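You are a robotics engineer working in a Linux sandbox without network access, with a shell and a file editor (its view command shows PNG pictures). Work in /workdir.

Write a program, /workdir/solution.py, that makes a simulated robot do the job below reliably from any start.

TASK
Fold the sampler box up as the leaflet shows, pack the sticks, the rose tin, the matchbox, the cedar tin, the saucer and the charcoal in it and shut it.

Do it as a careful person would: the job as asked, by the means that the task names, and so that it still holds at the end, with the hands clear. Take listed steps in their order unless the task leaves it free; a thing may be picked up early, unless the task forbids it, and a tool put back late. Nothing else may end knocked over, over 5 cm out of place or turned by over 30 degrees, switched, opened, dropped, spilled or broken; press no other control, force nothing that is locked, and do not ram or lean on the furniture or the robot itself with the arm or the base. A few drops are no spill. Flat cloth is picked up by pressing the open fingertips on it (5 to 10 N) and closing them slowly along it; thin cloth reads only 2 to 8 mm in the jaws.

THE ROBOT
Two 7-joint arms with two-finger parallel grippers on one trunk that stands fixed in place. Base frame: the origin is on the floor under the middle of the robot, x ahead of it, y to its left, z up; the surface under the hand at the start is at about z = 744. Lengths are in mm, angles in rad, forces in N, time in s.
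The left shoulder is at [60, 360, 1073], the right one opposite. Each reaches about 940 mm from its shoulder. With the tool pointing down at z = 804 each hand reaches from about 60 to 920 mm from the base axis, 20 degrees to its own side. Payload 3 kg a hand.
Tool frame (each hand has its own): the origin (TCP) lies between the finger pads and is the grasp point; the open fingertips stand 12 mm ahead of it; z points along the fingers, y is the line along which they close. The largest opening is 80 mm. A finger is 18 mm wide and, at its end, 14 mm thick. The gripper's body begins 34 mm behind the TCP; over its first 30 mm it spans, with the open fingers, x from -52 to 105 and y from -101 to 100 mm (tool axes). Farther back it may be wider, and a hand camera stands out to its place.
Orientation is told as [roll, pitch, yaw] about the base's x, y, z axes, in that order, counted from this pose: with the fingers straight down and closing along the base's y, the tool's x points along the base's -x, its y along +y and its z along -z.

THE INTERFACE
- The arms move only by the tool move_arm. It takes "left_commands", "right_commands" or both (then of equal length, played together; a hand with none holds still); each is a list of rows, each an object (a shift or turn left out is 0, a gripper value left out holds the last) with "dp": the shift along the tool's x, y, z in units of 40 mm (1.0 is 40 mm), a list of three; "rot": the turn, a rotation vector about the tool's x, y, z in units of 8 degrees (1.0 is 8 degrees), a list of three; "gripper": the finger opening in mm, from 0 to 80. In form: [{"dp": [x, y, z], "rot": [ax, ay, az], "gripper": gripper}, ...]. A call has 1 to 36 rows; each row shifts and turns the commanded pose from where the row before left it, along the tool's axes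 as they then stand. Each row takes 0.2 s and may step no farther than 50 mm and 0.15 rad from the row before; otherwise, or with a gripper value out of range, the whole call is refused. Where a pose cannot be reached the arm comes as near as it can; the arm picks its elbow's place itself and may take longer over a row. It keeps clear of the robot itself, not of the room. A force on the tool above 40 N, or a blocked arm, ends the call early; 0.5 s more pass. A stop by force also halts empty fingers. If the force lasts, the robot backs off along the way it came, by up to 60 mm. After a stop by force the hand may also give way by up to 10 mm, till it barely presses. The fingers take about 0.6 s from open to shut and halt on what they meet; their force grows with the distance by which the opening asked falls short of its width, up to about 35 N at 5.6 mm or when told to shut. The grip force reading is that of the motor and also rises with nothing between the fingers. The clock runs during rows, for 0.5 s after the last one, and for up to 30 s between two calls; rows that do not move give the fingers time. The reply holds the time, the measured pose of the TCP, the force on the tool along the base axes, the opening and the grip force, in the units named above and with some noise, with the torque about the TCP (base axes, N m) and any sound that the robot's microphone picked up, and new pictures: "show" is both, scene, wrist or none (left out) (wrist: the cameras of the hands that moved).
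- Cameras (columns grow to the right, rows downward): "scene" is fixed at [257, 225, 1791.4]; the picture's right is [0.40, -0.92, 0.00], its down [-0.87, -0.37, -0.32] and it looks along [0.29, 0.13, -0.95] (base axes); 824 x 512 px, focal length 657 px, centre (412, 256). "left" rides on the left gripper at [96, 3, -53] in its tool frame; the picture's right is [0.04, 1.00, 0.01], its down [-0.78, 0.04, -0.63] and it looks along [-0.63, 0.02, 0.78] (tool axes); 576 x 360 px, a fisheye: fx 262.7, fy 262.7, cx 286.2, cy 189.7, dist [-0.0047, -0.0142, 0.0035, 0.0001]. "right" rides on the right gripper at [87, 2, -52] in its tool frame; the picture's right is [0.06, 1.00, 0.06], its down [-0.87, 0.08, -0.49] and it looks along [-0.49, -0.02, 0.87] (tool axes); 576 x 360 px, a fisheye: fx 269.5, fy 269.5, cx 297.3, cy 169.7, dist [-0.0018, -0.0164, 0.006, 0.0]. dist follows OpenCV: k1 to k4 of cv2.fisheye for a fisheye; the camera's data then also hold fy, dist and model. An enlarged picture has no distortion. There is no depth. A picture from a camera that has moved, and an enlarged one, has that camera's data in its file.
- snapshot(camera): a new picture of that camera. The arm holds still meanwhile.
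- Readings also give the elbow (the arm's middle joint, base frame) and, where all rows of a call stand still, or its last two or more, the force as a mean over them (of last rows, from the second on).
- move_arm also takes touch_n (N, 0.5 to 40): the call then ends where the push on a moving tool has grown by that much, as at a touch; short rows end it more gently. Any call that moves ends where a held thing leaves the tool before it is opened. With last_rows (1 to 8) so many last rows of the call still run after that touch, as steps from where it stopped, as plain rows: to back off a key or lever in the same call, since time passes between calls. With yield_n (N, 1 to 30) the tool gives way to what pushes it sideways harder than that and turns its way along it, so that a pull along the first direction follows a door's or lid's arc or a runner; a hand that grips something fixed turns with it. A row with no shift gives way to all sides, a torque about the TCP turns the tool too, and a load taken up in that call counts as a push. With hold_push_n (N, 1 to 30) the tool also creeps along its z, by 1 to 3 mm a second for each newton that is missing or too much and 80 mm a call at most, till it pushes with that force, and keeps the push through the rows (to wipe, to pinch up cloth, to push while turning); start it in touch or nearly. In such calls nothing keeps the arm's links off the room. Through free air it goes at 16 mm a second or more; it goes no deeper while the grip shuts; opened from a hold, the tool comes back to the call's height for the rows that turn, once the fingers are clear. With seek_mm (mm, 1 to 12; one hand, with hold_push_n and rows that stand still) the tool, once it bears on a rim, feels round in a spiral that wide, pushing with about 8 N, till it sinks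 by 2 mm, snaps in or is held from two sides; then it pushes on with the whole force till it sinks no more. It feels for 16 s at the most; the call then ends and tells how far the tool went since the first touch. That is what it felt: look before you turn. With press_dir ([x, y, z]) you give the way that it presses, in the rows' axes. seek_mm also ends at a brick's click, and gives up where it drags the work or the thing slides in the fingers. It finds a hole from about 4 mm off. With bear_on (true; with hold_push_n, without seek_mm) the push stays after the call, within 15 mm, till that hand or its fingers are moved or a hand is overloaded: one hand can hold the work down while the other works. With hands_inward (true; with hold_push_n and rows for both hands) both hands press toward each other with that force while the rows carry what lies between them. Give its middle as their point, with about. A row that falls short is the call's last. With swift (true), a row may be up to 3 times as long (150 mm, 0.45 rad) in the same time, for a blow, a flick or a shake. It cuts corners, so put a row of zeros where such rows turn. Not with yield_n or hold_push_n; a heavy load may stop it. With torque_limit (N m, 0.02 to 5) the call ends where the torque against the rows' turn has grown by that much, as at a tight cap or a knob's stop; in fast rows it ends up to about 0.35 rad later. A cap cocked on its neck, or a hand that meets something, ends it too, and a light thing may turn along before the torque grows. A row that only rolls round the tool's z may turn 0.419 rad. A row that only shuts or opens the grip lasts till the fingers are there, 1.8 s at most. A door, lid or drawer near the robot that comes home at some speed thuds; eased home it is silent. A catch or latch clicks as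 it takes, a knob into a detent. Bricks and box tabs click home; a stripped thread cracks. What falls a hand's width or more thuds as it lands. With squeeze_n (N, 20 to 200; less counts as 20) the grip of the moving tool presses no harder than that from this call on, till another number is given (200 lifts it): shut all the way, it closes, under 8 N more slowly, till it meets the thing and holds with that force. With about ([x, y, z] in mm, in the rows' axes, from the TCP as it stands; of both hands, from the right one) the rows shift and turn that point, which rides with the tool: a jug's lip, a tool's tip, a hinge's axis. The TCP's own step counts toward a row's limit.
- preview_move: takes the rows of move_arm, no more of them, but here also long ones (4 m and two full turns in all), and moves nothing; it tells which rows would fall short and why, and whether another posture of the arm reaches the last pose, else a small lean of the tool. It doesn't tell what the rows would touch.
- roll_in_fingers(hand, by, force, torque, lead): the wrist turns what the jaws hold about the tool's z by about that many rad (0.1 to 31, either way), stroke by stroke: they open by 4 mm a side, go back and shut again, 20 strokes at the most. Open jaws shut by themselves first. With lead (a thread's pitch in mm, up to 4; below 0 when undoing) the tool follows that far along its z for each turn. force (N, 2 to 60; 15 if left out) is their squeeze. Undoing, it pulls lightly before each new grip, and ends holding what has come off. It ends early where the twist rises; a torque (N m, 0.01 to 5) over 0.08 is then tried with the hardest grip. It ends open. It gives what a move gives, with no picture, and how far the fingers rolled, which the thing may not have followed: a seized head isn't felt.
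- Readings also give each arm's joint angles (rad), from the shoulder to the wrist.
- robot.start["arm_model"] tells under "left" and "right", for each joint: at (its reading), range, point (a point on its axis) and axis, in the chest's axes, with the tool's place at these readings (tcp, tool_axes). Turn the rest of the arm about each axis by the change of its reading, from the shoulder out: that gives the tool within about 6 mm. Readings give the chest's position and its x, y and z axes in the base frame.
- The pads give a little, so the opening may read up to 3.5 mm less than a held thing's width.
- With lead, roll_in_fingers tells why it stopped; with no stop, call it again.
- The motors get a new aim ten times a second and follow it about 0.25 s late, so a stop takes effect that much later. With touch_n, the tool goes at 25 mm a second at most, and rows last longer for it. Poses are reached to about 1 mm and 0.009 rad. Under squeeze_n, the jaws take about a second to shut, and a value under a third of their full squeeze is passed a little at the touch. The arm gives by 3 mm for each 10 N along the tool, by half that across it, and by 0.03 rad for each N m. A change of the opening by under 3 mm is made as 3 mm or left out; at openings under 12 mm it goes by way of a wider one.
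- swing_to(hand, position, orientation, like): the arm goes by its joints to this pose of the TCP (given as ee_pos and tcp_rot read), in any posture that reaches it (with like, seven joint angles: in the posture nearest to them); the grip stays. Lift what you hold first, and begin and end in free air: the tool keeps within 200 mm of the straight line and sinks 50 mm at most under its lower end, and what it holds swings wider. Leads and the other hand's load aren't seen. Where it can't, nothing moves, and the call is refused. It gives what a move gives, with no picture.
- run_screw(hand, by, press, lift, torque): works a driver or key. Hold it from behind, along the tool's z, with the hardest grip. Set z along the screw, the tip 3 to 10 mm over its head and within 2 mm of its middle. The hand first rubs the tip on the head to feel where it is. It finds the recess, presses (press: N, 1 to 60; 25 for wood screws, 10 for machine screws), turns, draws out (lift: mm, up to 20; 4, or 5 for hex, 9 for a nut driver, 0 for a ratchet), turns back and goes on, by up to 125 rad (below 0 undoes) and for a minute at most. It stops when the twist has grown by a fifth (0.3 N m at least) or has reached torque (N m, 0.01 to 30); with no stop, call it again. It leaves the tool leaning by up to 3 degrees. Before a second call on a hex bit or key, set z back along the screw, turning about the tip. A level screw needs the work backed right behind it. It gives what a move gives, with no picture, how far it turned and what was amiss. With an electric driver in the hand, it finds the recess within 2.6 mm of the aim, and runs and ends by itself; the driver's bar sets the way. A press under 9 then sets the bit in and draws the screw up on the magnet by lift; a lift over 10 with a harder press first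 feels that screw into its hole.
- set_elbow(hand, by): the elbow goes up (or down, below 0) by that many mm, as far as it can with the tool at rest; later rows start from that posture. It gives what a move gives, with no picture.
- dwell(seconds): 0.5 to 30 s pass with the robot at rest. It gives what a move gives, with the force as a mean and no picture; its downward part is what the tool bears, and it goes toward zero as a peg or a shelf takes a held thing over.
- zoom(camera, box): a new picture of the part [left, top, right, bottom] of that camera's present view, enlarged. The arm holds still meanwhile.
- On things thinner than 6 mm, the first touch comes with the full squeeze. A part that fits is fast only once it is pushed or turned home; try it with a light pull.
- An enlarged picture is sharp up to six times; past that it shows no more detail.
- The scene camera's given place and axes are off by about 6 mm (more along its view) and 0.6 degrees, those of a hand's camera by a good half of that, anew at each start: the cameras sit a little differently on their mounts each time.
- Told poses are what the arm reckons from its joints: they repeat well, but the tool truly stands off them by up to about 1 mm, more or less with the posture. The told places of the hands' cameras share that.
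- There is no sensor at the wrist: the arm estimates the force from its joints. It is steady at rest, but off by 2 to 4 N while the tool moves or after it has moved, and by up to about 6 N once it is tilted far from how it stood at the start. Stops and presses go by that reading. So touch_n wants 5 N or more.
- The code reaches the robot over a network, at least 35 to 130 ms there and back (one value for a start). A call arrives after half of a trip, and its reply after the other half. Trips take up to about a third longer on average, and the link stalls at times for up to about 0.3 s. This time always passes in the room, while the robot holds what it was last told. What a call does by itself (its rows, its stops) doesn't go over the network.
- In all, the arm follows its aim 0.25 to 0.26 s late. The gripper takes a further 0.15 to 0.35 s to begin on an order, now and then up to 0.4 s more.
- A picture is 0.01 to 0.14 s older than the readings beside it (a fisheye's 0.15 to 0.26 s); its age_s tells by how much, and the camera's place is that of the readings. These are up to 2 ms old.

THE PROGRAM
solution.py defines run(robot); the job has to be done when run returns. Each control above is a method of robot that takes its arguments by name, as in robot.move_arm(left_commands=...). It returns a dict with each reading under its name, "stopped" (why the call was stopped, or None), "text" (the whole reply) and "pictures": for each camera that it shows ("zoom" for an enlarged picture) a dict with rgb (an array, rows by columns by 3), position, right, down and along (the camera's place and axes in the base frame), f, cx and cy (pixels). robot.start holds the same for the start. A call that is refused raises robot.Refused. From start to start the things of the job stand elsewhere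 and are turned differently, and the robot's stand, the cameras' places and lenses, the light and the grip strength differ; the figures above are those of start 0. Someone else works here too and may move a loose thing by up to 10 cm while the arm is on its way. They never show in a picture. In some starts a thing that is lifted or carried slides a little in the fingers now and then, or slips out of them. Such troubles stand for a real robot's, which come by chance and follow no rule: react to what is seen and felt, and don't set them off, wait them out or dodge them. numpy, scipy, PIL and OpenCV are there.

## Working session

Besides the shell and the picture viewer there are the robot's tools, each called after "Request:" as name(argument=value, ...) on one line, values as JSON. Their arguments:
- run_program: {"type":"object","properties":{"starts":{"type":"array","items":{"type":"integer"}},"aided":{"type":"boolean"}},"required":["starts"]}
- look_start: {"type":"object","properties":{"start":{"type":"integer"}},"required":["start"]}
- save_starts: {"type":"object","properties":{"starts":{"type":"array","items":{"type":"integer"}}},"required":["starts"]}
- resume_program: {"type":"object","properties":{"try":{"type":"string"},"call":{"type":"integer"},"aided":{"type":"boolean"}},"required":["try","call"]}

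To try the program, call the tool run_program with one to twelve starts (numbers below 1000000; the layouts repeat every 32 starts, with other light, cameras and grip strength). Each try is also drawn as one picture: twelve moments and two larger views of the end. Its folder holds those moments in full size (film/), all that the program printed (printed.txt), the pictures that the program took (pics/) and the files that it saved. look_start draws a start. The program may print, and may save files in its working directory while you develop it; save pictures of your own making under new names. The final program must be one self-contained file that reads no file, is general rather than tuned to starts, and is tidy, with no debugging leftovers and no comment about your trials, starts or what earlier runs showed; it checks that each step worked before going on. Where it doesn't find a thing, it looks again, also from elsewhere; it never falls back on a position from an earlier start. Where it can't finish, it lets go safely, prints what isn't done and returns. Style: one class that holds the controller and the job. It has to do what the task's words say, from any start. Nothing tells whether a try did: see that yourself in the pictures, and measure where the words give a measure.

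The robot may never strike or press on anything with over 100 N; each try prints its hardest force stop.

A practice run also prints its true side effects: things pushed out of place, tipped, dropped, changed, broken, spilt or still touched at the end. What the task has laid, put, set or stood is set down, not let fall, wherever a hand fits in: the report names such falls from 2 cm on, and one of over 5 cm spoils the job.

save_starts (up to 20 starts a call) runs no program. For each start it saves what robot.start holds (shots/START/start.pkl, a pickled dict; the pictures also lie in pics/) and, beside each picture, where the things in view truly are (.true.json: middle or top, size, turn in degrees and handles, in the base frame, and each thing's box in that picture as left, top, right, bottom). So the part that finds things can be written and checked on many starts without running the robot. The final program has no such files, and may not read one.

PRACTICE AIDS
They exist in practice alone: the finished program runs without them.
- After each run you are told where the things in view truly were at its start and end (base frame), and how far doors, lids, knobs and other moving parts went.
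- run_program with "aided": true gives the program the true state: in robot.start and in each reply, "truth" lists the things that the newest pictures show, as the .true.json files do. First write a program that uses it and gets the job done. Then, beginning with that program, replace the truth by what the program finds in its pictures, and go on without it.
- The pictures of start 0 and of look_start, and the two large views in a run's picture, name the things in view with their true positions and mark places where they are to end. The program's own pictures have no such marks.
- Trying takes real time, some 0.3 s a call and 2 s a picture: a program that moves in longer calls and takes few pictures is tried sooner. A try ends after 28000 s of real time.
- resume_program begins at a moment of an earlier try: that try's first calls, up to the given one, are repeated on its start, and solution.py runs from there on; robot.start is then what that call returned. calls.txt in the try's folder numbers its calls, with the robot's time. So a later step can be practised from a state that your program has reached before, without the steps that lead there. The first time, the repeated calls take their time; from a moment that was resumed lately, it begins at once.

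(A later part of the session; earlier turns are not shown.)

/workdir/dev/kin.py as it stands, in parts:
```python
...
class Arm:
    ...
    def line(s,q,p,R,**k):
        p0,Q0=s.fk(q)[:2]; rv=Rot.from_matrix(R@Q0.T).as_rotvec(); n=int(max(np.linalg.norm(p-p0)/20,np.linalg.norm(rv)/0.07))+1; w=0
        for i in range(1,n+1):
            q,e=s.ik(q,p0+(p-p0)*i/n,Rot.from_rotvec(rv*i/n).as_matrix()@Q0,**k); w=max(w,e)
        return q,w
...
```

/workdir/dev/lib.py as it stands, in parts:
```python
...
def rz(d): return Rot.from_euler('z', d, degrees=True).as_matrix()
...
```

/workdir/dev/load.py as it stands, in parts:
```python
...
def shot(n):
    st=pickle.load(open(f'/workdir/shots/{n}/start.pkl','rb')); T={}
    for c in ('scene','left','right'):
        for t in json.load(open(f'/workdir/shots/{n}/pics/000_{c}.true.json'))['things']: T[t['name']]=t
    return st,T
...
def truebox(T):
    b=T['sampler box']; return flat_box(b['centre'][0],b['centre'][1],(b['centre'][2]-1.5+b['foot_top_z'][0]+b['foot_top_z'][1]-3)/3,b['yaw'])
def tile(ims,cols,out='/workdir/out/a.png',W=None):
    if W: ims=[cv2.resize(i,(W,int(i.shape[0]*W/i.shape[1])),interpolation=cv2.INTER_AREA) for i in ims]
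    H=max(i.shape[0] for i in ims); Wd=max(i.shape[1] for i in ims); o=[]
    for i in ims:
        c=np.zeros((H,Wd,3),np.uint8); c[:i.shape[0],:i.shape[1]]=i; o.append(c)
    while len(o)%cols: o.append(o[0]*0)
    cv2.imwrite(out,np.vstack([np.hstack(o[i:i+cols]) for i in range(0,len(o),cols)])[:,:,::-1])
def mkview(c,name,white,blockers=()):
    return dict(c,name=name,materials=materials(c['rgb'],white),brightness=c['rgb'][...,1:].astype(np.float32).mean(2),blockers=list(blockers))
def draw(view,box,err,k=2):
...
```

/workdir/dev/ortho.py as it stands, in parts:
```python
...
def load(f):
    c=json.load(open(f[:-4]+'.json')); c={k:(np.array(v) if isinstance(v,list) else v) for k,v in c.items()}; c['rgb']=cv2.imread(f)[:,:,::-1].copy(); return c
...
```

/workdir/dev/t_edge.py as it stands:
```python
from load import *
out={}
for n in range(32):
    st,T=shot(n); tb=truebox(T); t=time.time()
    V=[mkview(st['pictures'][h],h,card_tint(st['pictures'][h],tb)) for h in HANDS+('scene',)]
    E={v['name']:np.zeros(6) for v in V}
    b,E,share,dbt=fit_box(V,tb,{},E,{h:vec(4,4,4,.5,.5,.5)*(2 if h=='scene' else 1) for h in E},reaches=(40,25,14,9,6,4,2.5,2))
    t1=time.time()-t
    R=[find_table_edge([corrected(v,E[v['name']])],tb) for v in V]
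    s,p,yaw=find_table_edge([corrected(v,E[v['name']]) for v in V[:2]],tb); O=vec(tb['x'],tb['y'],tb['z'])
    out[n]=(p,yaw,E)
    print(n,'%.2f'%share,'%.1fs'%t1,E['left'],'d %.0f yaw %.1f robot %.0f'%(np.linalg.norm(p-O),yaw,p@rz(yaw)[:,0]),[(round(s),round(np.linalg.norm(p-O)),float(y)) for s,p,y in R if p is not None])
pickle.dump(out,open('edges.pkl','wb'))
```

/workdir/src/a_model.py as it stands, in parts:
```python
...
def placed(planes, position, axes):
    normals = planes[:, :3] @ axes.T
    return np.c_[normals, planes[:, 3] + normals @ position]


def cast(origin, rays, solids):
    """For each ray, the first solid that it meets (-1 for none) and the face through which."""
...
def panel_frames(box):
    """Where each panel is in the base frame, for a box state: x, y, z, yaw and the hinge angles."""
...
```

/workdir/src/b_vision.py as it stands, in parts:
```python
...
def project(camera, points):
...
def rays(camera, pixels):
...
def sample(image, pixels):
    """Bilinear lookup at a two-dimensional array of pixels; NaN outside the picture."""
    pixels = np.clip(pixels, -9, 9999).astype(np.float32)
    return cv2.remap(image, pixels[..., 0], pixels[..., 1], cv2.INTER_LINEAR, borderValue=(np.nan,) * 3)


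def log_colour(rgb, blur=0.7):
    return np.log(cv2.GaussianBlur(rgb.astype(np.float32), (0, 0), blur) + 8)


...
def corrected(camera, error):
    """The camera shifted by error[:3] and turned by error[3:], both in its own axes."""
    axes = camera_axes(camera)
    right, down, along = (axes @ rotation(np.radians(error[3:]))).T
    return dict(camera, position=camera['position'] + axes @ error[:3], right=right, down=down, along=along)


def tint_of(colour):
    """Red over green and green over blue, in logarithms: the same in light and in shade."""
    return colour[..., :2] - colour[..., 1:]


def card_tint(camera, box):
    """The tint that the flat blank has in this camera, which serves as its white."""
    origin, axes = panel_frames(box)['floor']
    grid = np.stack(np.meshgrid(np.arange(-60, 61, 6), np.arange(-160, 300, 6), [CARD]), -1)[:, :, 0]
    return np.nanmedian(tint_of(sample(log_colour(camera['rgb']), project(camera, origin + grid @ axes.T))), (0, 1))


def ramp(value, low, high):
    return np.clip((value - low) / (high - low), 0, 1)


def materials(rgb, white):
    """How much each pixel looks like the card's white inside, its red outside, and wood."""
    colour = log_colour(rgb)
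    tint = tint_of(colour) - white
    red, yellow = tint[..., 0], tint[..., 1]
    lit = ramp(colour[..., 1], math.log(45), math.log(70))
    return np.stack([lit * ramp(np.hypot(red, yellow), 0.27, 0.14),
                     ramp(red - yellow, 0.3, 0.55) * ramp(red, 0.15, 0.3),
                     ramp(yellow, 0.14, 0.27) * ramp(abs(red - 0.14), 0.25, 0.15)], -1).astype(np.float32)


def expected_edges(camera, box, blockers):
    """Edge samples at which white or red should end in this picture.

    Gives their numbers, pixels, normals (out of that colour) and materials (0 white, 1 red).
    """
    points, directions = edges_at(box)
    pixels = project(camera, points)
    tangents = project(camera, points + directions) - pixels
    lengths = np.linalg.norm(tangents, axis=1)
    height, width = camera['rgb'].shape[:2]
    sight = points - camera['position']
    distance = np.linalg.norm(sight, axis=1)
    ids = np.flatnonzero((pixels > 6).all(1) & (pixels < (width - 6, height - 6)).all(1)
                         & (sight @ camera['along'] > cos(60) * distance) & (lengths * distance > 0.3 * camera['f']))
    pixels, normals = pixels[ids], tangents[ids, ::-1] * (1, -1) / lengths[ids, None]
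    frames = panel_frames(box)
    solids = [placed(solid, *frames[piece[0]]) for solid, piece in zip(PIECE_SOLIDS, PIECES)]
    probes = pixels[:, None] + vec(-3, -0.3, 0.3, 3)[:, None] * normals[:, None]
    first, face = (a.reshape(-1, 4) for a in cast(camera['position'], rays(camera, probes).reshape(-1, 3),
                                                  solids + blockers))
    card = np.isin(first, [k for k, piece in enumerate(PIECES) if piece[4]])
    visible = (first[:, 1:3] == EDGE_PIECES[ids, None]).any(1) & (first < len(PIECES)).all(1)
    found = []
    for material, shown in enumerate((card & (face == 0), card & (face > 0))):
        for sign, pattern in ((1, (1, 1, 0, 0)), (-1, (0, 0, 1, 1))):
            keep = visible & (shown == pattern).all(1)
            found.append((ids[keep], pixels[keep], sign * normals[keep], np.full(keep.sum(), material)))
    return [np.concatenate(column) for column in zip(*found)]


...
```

```bash
cd /workdir/dev; cat > t_col.py <<'E'
from load import *
ims=[]
for n in range(32):
    st,T=shot(n); tb=truebox(T); o=[]
    O,B=panel_frames(tb)['floor']
    P=np.stack(np.meshgrid(np.arange(-40,100,4),np.r_[np.arange(-260,-205,4),np.arange(355,420,4)],[0]),-1)[:,:,0]@B.T+O
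    for h in HANDS+('scene',):
        c=st['pictures'][h]; w=card_tint(c,tb); L=sample(log_colour(c['rgb']),project(c,P)); wd=np.nanmedian(tint_of(L),(0,1))-w
        o.append('%3d %3d|%3d %3d L%3d'%(*(100*w),*(100*wd),np.exp(np.nanmedian(L[...,1]))))
    print('%2d'%n,'   '.join(o))
    if n in (1,15,22,23,12,13):
        c=st['pictures']['left']; ims+=[c['rgb'],np.uint8(255*materials(c['rgb'],card_tint(c,tb)))[...,[1,2,0]]]
tile(ims,4,W=440)
E
python3 t_col.py
```

```text
 0   0  10| 15  15 L146     4   6| 14  18 L151     0   0| 14  15 L168
 1   1  -1| 16  10 L154     4   0| 15  11 L126    15   2| 17  10 L111
 2  -4   6|  9  45 L143     0   5|  7  38 L161     1   4|  7  46 L105
 3   0  13|  2  25 L147    -5   2|  1  27 L130    10   1|  2  28 L103
 4   3   6| 11  29 L130     0   1| 24  34 L163     5   3| 10  31 L126
 5   3   3| 16  14 L179     3   0| 15  12 L186    -2   9| 16  18 L149
 6   0   3| 13  27 L129    -5   7| 13  28 L148     2   3| 13  23 L110
 7   4  -5|  6  32 L122     0   0|  1  10 L176    -3   6|  7  39 L115
 8   9   9|  9  22 L133     3  10| 11  16 L140     6   1|  8  25 L129
 9   0  -1| 15  30 L137     0   1| 17  37 L139     5   9| 17  26 L122
10   1   0|  1  28 L168     4  12|  1  28 L167     7   0|  3  30 L143
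11   2   7| 15  40 L198     0   0|  5  41 L223     2   8| 13  39 L156
12  -1  -1| 18  15 L129    -2   6| 20  17 L151     4   5| 20  17 L135
13   0   3| 11  19 L130     9   6|  8  19 L138    -5   7| 10  21 L103
14  -2   1| 18  21 L166     2  -6| 17  20 L132    -1   3| 18  20 L131
15   3   2| 11  15 L107    -3  12| 11  12 L154    -1   2|  9  12 L107
16   0  14| 19  22 L 96    -2  11| 21  20 L119    -5   9| 19  21 L100
17   9   0| 13  26 L145    13   1| 13  29 L139    -2   1| 13  32 L117
18   0   3| 10  20 L135    -1  10|  9  20 L157     9  16| 11  19 L106
19   6  -2| 13  33 L176     0   0|  6  35 L213     4   8|  7  38 L130
20  -6   0| 11  35 L153    -6   5| 14  37 L123    -6  -3| 13  28 L 99
21   2   1| 10  27 L112     0  -1| 12  31 L122     0   0| 11  24 L117
22   1   4| 12  13 L128     0   6| 10  15 L137     1   7| 13  14 L121
23   9  11| 16   5 L116     5   5| 15   9 L126     4  11| 17   4 L116
24  -1   6| 22  21 L139     3  -2| 18  19 L153    -2  13| 20  11 L117
25   3   3|  8  29 L138    -3   1|  6  33 L173     4   7|  9  32 L137
26   6   0| 15  20 L133    -1  14| 14  19 L160     0  15| 13  16 L145
27  -1   9|  7  32 L108     6   6|  7  32 L126    -1   1|  5  28 L137
28 -10  11|  7  23 L148    -8  -5|  7  23 L194     2   8|  9  23 L152
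29   8  -4| 16  31 L166     5  -2| 14  24 L174    -3  -5| 16  29 L150
30   8  -4| 14  22 L138    -3  -4| 12  24 L147     6  -4| 15  19 L116
31   0  13| 11  29 L162     4   0| 12  28 L183     0  -1|  2   5 L211
```

View /workdir/out/a.png

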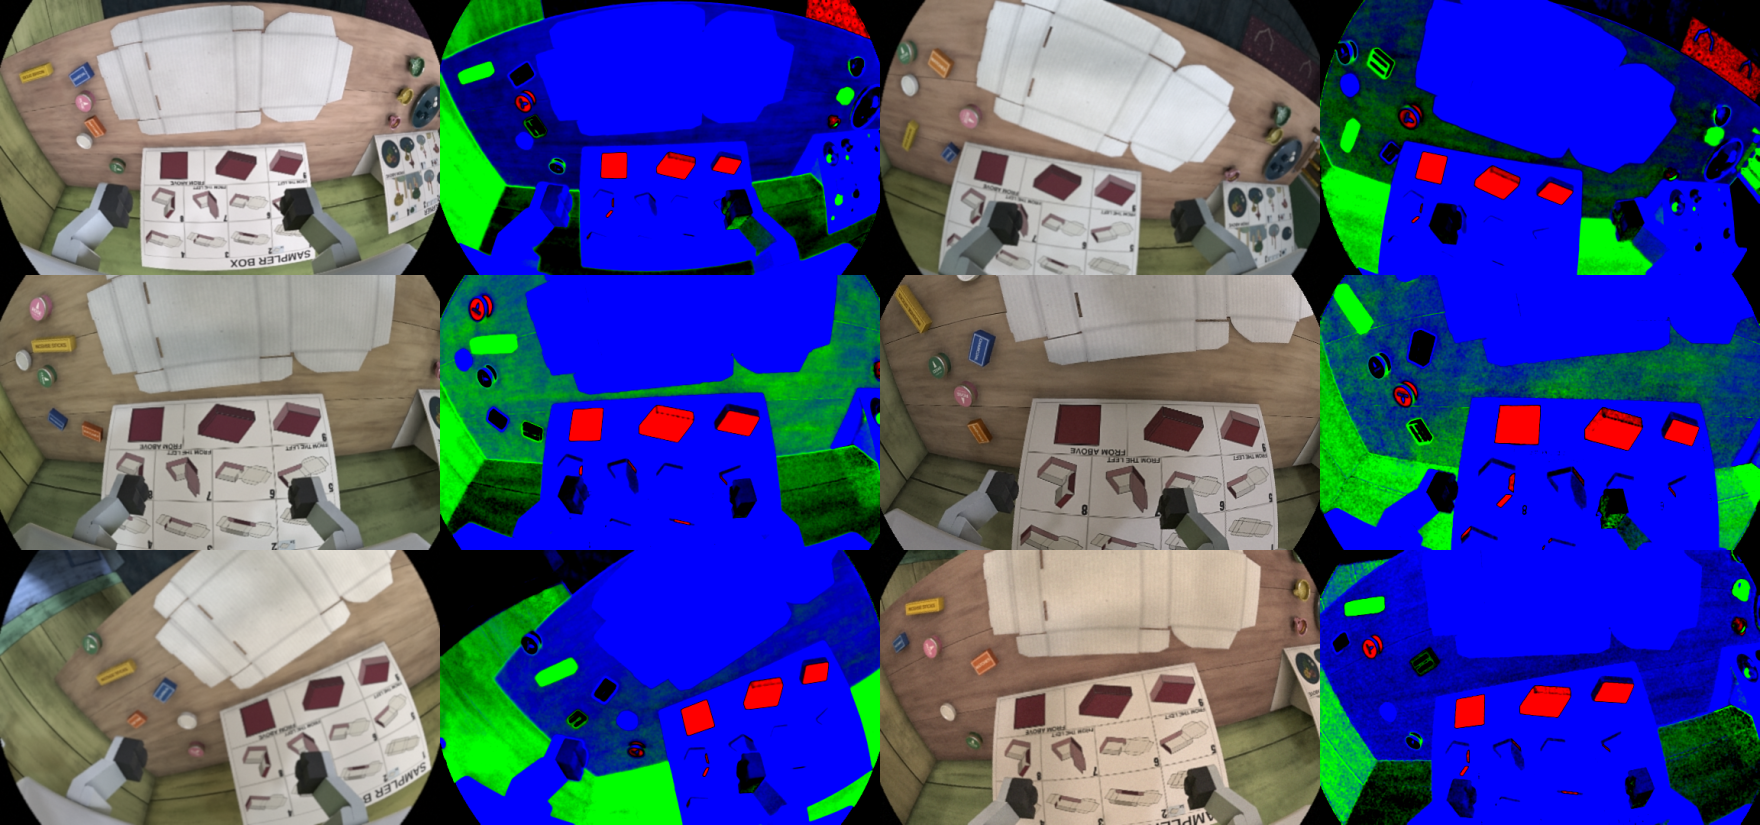

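```bash
cd /workdir; python3 - <<'E'
s=open('src/b_vision.py').read()
a=s.index('def card_tint'); b=s.index('def expected_edges')
s=s[:a]+'''def ramp(value, low, high):
    return np.clip((value - low) / (high - low), 0, 1)


def on_level(camera, pixels, height):
    """The points at this height that the pixels show."""
    sight = rays(camera, pixels)
    return camera['position'] + sight * (height - camera['position'][2]) / np.minimum(sight[..., 2:], -1e-3)


def box_solids(box):
    frames = panel_frames(box)
    return [placed(solid, *frames[piece[0]]) for solid, piece in zip(PIECE_SOLIDS, PIECES)]


def palette_of(camera, box, blockers, palette):
    """The tints of the card's white and of the table in this picture, where it shows enough of them."""
    height, width = camera['rgb'].shape[:2]
    pixels = np.stack(np.meshgrid(np.arange(5, width, 10), np.arange(5, height, 10)), -1).reshape(-1, 2)
    pixels = pixels[rays(camera, pixels) @ camera['along'] > cos(55)]
    first, face = cast(camera['position'], rays(camera, pixels), box_solids(box) + blockers)
    origin, axes = panel_frames(box)['floor']
    x, y, _ = ((on_level(camera, pixels, box['z']) - origin) @ axes).T
    white = (first >= 0) & (first < len(PANELS)) & (face == 0)
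    wood = (first < 0) & (x > -55) & (x < 150) & (y > -330) & (y < 420)
    tint = tint_of(log_colour(camera['rgb'], 1.5))[pixels[:, 1], pixels[:, 0]]
    return [np.median(tint[mask], 0) if mask.sum() >= 25 else old for mask, old in zip((white, wood), palette)]


def materials(rgb, palette):
    """How much each pixel looks like the card's white inside, its red outside, and the table."""
    white, wood = palette
    colour = log_colour(rgb)
    tint = tint_of(colour) - white
    warmth = tint @ (wood - white) / max((wood - white) @ (wood - white), 0.015)
    lit = ramp(colour[..., 1], math.log(45), math.log(70))
    red = ramp(tint[..., 0] - tint[..., 1], 0.3, 0.55) * ramp(tint[..., 0], 0.15, 0.3)
    return np.stack([lit * (1 - red) * np.clip(1 - warmth, 0, 1.1), red,
                     lit * (1 - red) * ramp(warmth, 0.3, 0.7)], -1).astype(np.float32)


'''+s[b:]
s=s.replace('''    frames = panel_frames(box)
    solids = [placed(solid, *frames[piece[0]]) for solid, piece in zip(PIECE_SOLIDS, PIECES)]
    probes''','    probes').replace("solids + blockers))\n    card","box_solids(box) + blockers))\n    card")
open('src/b_vision.py','w').write(s)
s=open('dev/load.py').read()
s=s.replace("def mkview(c,name,white,blockers=()):\n","def mkview(c,name,box,blockers=()):\n    white=palette_of(c,box,list(blockers),[vec(0,.03),vec(.12,.28)])\n")
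open('dev/load.py','w').write(s)
E
cd dev; sed -i "s/h,card_tint(st\['pictures'\]\[h\],tb))/h,tb)/" t_edge.py; python3 t_edge.py
```

```text
0 0.84 0.7s [-2.8  2.9 -0.5 -0.3 -0.5  0. ] d 144 yaw 35.0 robot 466 [(14, 98, 15.0), (29, 144, 34.5), (31, 142, 35.0)]
1 0.98 0.7s [ 1.8 -0.7  5.2 -0.1  0.1 -0.5] d 150 yaw 4.5 robot 495 [(23, 150, 4.5), (28, 150, 4.5), (11, 74, 17.5)]
2 0.95 0.7s [ 1.2 -2.6 -5.4  0.  -0.4  0.5] d 146 yaw 7.5 robot 394 [(36, 146, 7.5), (46, 150, 8.0), (24, 152, 7.0)]
3 0.96 0.5s [ 0.9  0.6  7.6 -0.3 -0.5 -0.2] d 178 yaw 21.0 robot 212 [(7, 74, 37.0), (8, 178, 21.0), (39, 240, 0.0)]
4 0.93 0.7s [-0.7 -2.9 -5.7 -0.  -0.5 -0.1] d 174 yaw 15.0 robot 505 [(18, 154, 15.0), (50, 174, 15.0), (21, 158, 14.5)]
5 0.95 0.8s [-4.3 -3.5 -8.4 -0.  -0.6  0. ] d 168 yaw 7.0 robot 455 [(38, 160, 7.5), (80, 170, 7.5), (73, 172, 7.5)]
6 0.96 0.6s [ 0.5  1.3 -3.4  0.  -0.1 -0.2] d 146 yaw -7.0 robot 375 [(11, 218, 28.0), (38, 146, -7.0), (25, 150, -8.5)]
7 0.94 0.6s [-0.7 -2.7 -0.2  0.1 -0.5  0.1] d 142 yaw 9.5 robot 489 [(31, 256, 31.0), (32, 136, 8.5), (19, 160, 9.0)]
8 0.98 0.7s [ 1.6  5.1  4.2  0.  -0.2  0.4] d 118 yaw 3.0 robot 415 [(31, 126, 2.5), (30, 128, 4.5), (25, 136, 3.0)]
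9 0.89 0.7s [ 2.1  0.5  1.6  0.1  0.2 -0. ] d 164 yaw -7.5 robot 360 [(13, 96, 27.0), (54, 166, -7.0), (23, 164, -7.5)]
10 0.94 0.7s [ 0.3  0.4 -0.8 -0.1 -0.3 -0.1] d 110 yaw -9.5 robot 315 [(20, 112, -9.5), (8, 118, -7.5), (50, 258, 0.0)]
11 0.95 0.8s [ 2.1  2.2  3.2  0.4 -0.   0.2] d 168 yaw 2.5 robot 452 [(87, 168, 3.0), (46, 174, 3.0), (65, 172, 3.0)]
12 0.92 0.7s [ 0.  -0.9  5.3  0.1 -0.2  0.1] d 140 yaw -12.5 robot 450 [(46, 138, -12.5), (76, 142, -12.5), (54, 142, -12.5)]
13 0.98 0.7s [ 3.4 -0.2 -6.2  0.1 -0.4  0.1] d 172 yaw 4.0 robot 354 [(12, 272, 24.0), (37, 172, 4.0), (52, 186, 3.5)]
14 0.88 0.8s [ 2.8 -0.8 -0.2 -0.2 -0.1 -0.7] d 180 yaw 2.0 robot 470 [(49, 178, 2.0), (65, 182, 2.5), (24, 178, 2.0)]
15 0.98 0.6s [ 2.5  0.9 -4.8  0.2  0.1 -0. ] d 128 yaw 3.5 robot 394 [(11, 270, 32.0), (28, 128, 3.5), (23, 138, 2.5)]
16 0.94 0.7s [-1.1 -0.3 -2.   0.1 -0.2  0.3] d 146 yaw 10.5 robot 398 [(8, 208, 29.5), (32, 146, 10.5), (23, 136, 9.5)]
17 0.91 0.8s [-4.9  1.6 -3.3 -0.1 -0.4 -0. ] d 142 yaw 6.5 robot 398 [(25, 100, -11.5), (33, 142, 6.0), (42, 272, 2.0)]
18 0.95 0.7s [-1.   0.7 -6.4  0.2  0.  -0.2] d 132 yaw 11.0 robot 314 [(13, 268, 30.5), (29, 132, 11.0), (24, 142, -16.0)]
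19 0.96 0.7s [-3.4 -0.8 -2.1  0.1 -0.2 -0.4] d 154 yaw -5.0 robot 382 [(54, 154, -5.5), (38, 154, -4.5), (31, 172, -5.0)]
20 0.91 0.7s [ 2.9 -0.4 -3.9  0.1 -0.2 -0. ] d 166 yaw 2.5 robot 396 [(46, 166, 2.5), (56, 168, 3.0), (45, 178, 2.0)]
21 0.92 0.7s [-0.8  3.5  0.9 -0.3 -0.5  0.2] d 176 yaw -9.0 robot 454 [(65, 176, -9.0), (67, 176, -8.5), (22, 276, -17.0)]
22 0.96 0.6s [ 0.4  0.6  1.7 -0.1 -0.2  0.4] d 98 yaw 12.5 robot 452 [(25, 98, 12.5), (22, 140, 31.5), (17, 210, 60.5)]
23 0.95 0.7s [ 2.4  0.2 -6.   0.3 -0.4  0.6] d 140 yaw 6.5 robot 388 [(22, 142, 7.0), (34, 140, 6.0), (60, 144, 6.5)]
24 0.95 0.7s [ 0.1 -3.5 -1.6  0.3 -0.2 -0.2] d 152 yaw 4.5 robot 384 [(29, 258, 36.5), (49, 152, 4.5), (60, 152, 4.5)]
25 0.95 0.7s [-0.4 -0.2 -3.6  0.2  0.4 -0.4] d 138 yaw 2.0 robot 292 [(31, 138, 2.0), (9, 144, 3.5), (30, 262, 0.5)]
26 0.97 0.7s [-0.2  0.6 -8.9 -0.1  0.2  0.3] d 148 yaw 1.5 robot 289 [(24, 146, 1.5), (32, 156, 2.5), (42, 276, 0.5)]
27 0.95 0.6s [-3.  -1.8 -2.9  0.2  0.4 -0.4] d 146 yaw -8.5 robot 395 [(13, 240, 33.5), (32, 146, -8.5), (22, 152, -8.5)]
28 0.94 0.6s [ 1.   3.4 -7.1  0.  -0.1 -0.6] d 150 yaw 11.0 robot 384 [(9, 264, -15.0), (48, 150, 11.0), (14, 170, 9.0)]
29 0.96 0.7s [-0.8 -1.5  1.4  0.3 -0.3  0.4] d 160 yaw -7.0 robot 422 [(18, 156, -6.5), (51, 166, -5.5), (73, 180, -6.5)]
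30 0.95 0.6s [-0.8 -6.   5.5  0.1 -0.3  0.1] d 128 yaw -8.5 robot 311 [(21, 128, -8.5), (6, 174, 40.0), (23, 132, -7.5)]
31 0.81 0.6s [-2.7  1.  -2.1  0.  -0.3 -0.2] d 140 yaw 8.5 robot 417 [(14, 276, 30.5), (33, 140, 8.5), (18, 132, 7.0)]
```

```bash
cd /workdir/dev; cat > t_map.py <<'E'
from load import *
ED=pickle.load(open('edges.pkl','rb'))
for n,d,y in ((3,136,-8.5),(22,140,31.5),(4,154,15)):
    tb=truebox(shot(n)[1]); ED[n]=(vec(tb['x'],tb['y'],tb['z'])-d*rz(y)[:,0],y,ED[n][2])
pickle.dump(ED,open('edges.pkl','wb'))
ims=[]; k=.22
C={'sticks':(230,200,0),'rose tin':(255,120,180),'matchbox':(255,120,0),'cedar tin':(0,160,0),'saucer':(130,130,130),'charcoal':(0,0,255)}
for n in range(32):
    st,T=shot(n); tb=truebox(T); im=np.full((215,370,3),255,np.uint8)
    px=lambda p:(int(195-k*p[1]),int(215-k*p[0]))
    for s in (1,-1): cv2.circle(im,px((60,360*s)),int(806*k),(200,200,200),1); cv2.circle(im,px((60,360*s)),int(290*k),(200,200,200),1)
    O,B=panel_frames(tb)['floor']
    for p in PANELS.values(): cv2.polylines(im,[np.int32([px(O+B@vec(*q,0)) for q in p[3]])],True,(150,0,0))
    p,y,_=ED[n]; R=rz(y)
    for o in (5,321): cv2.line(im,px(p+R@vec(o,-800,0)),px(p+R@vec(o,800,0)),(0,0,0))
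    for name,t in T.items():
        if not name.startswith('sampler'): cv2.circle(im,px(t['centre']),6,C.get(name,(0,0,0)),-1 if name in C else 1)
    cv2.putText(im,str(n),(2,15),0,.6,(0,0,0),2); cv2.rectangle(im,(0,0),(369,214),(0,0,0)); ims.append(im)
tile(ims,5)
E
python3 t_map.py
```

```text
(no output)
```

View /workdir/out/a.png

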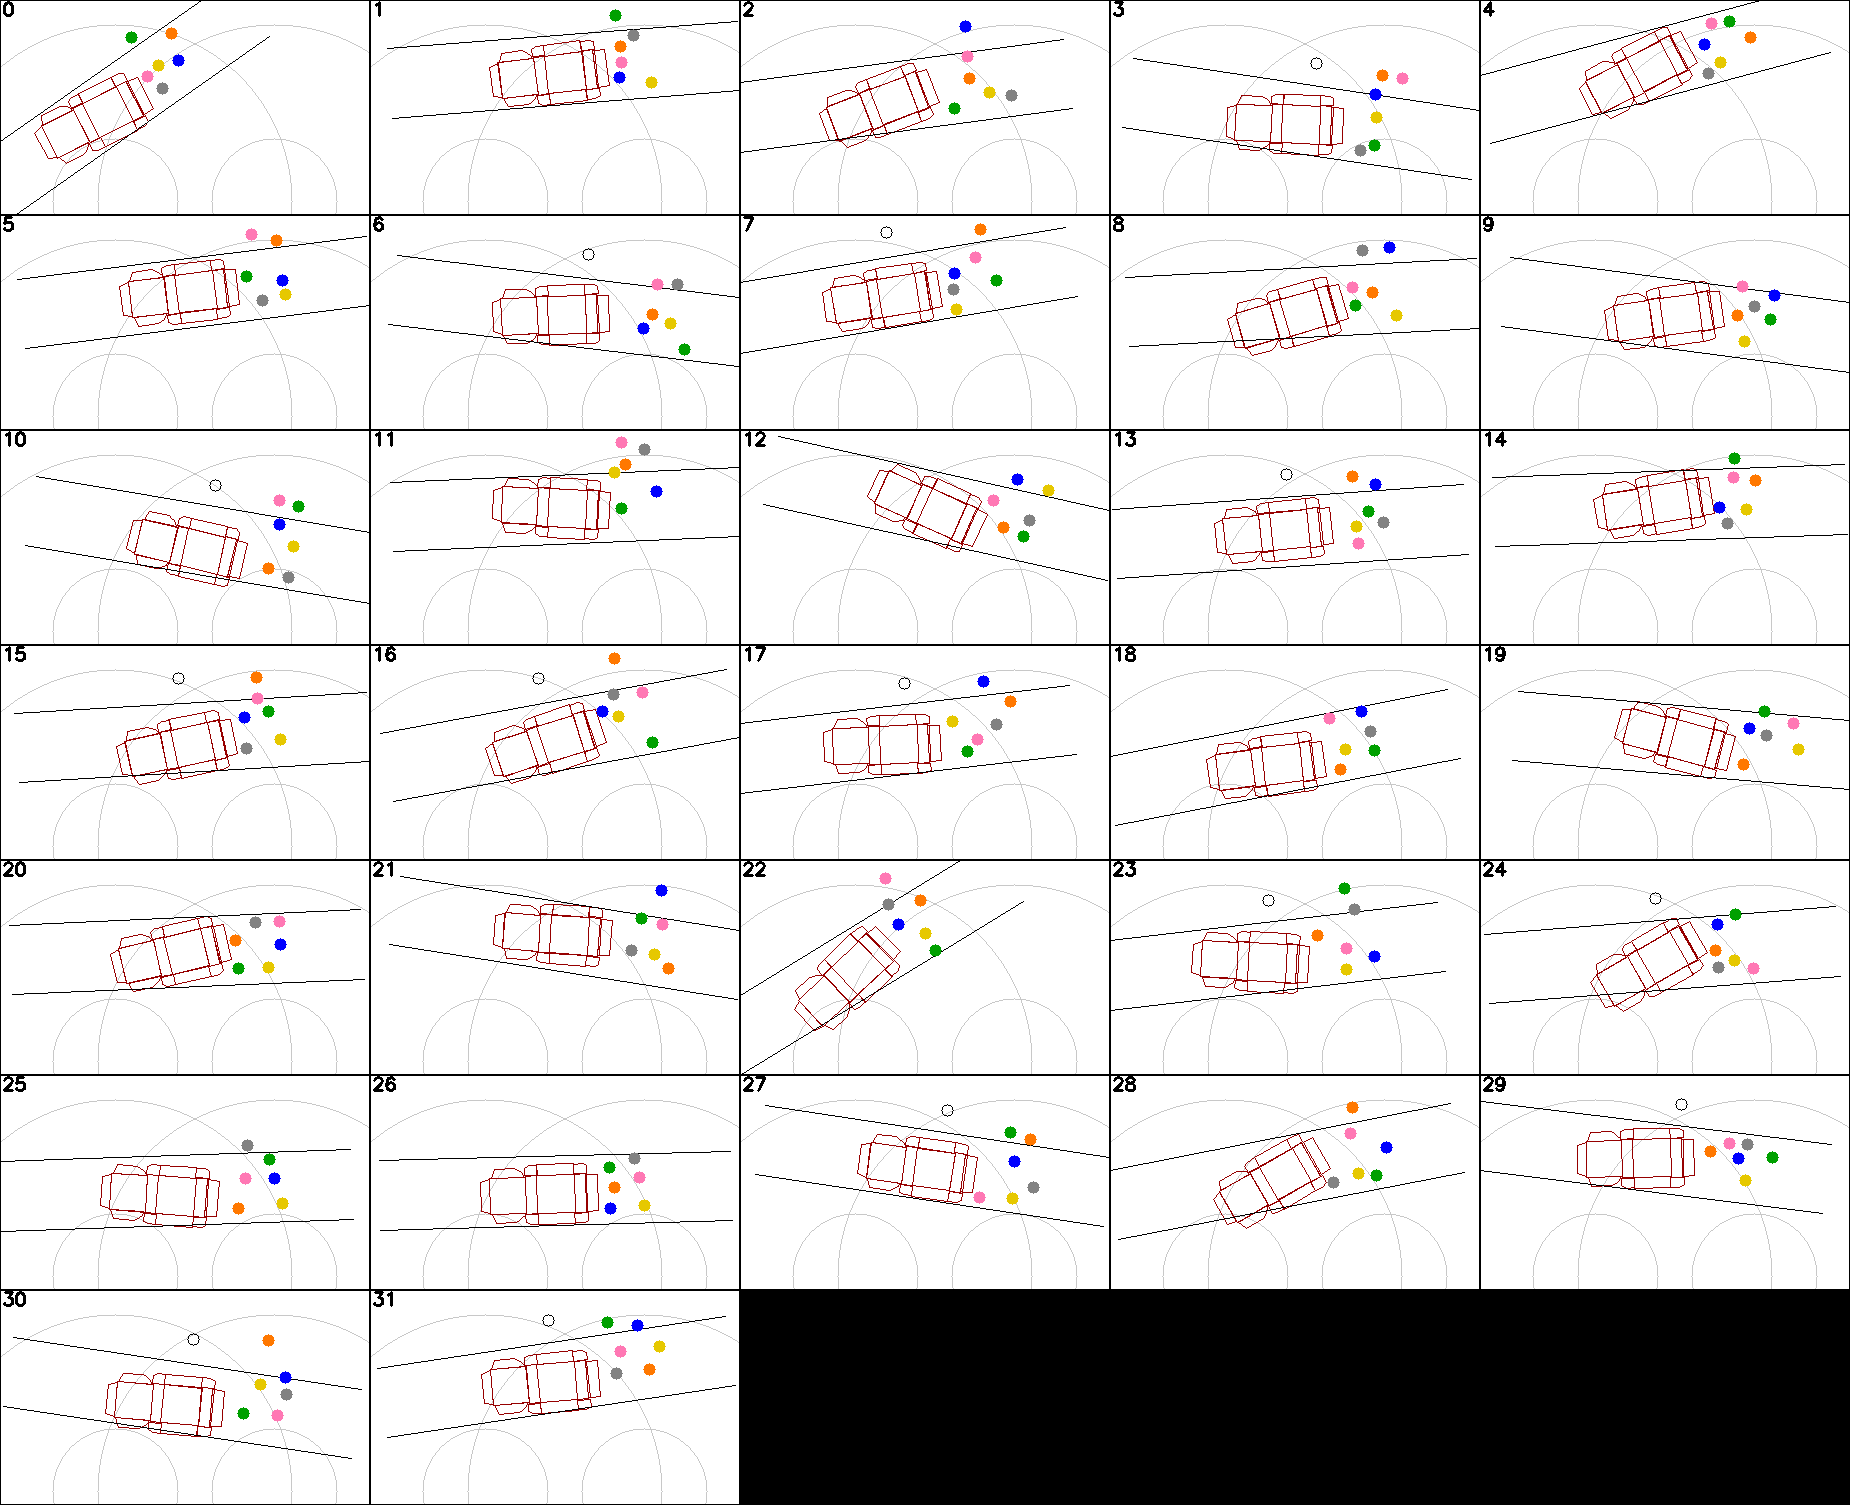

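```bash
cd /workdir/dev; cat > t_o.py <<'E'
from load import *
ED=pickle.load(open('edges.pkl','rb')); ims=[]
for n in (3,10,19,9,27,31):
    st,T=shot(n); tb=truebox(T); c=corrected(st['pictures']['scene'],ED[n][2]['scene'])
    Y,X=np.meshgrid(np.arange(500,-1000,-2.6),np.arange(1000,-50,-2.6))
    im=np.uint8(np.nan_to_num(sample(c['rgb'].astype('f4'),project(c,np.stack([X,Y,0*X+tb['z']],-1)))))
    for x in range(0,1000,100):
        cv2.putText(im,str(x),(0,int((1000-x)/2.6)+3),0,.35,(255,255,0))
        for y in range(-1000,500,100): cv2.circle(im,(int((500-y)/2.6),int((1000-x)/2.6)),1,(255,0,0),-1); cv2.putText(im,str(y),(int((500-y)/2.6)-12,10),0,.33,(255,255,0))
    ims.append(im)
tile(ims,3)
E
python3 t_o.py
```

```text
(no output)
```

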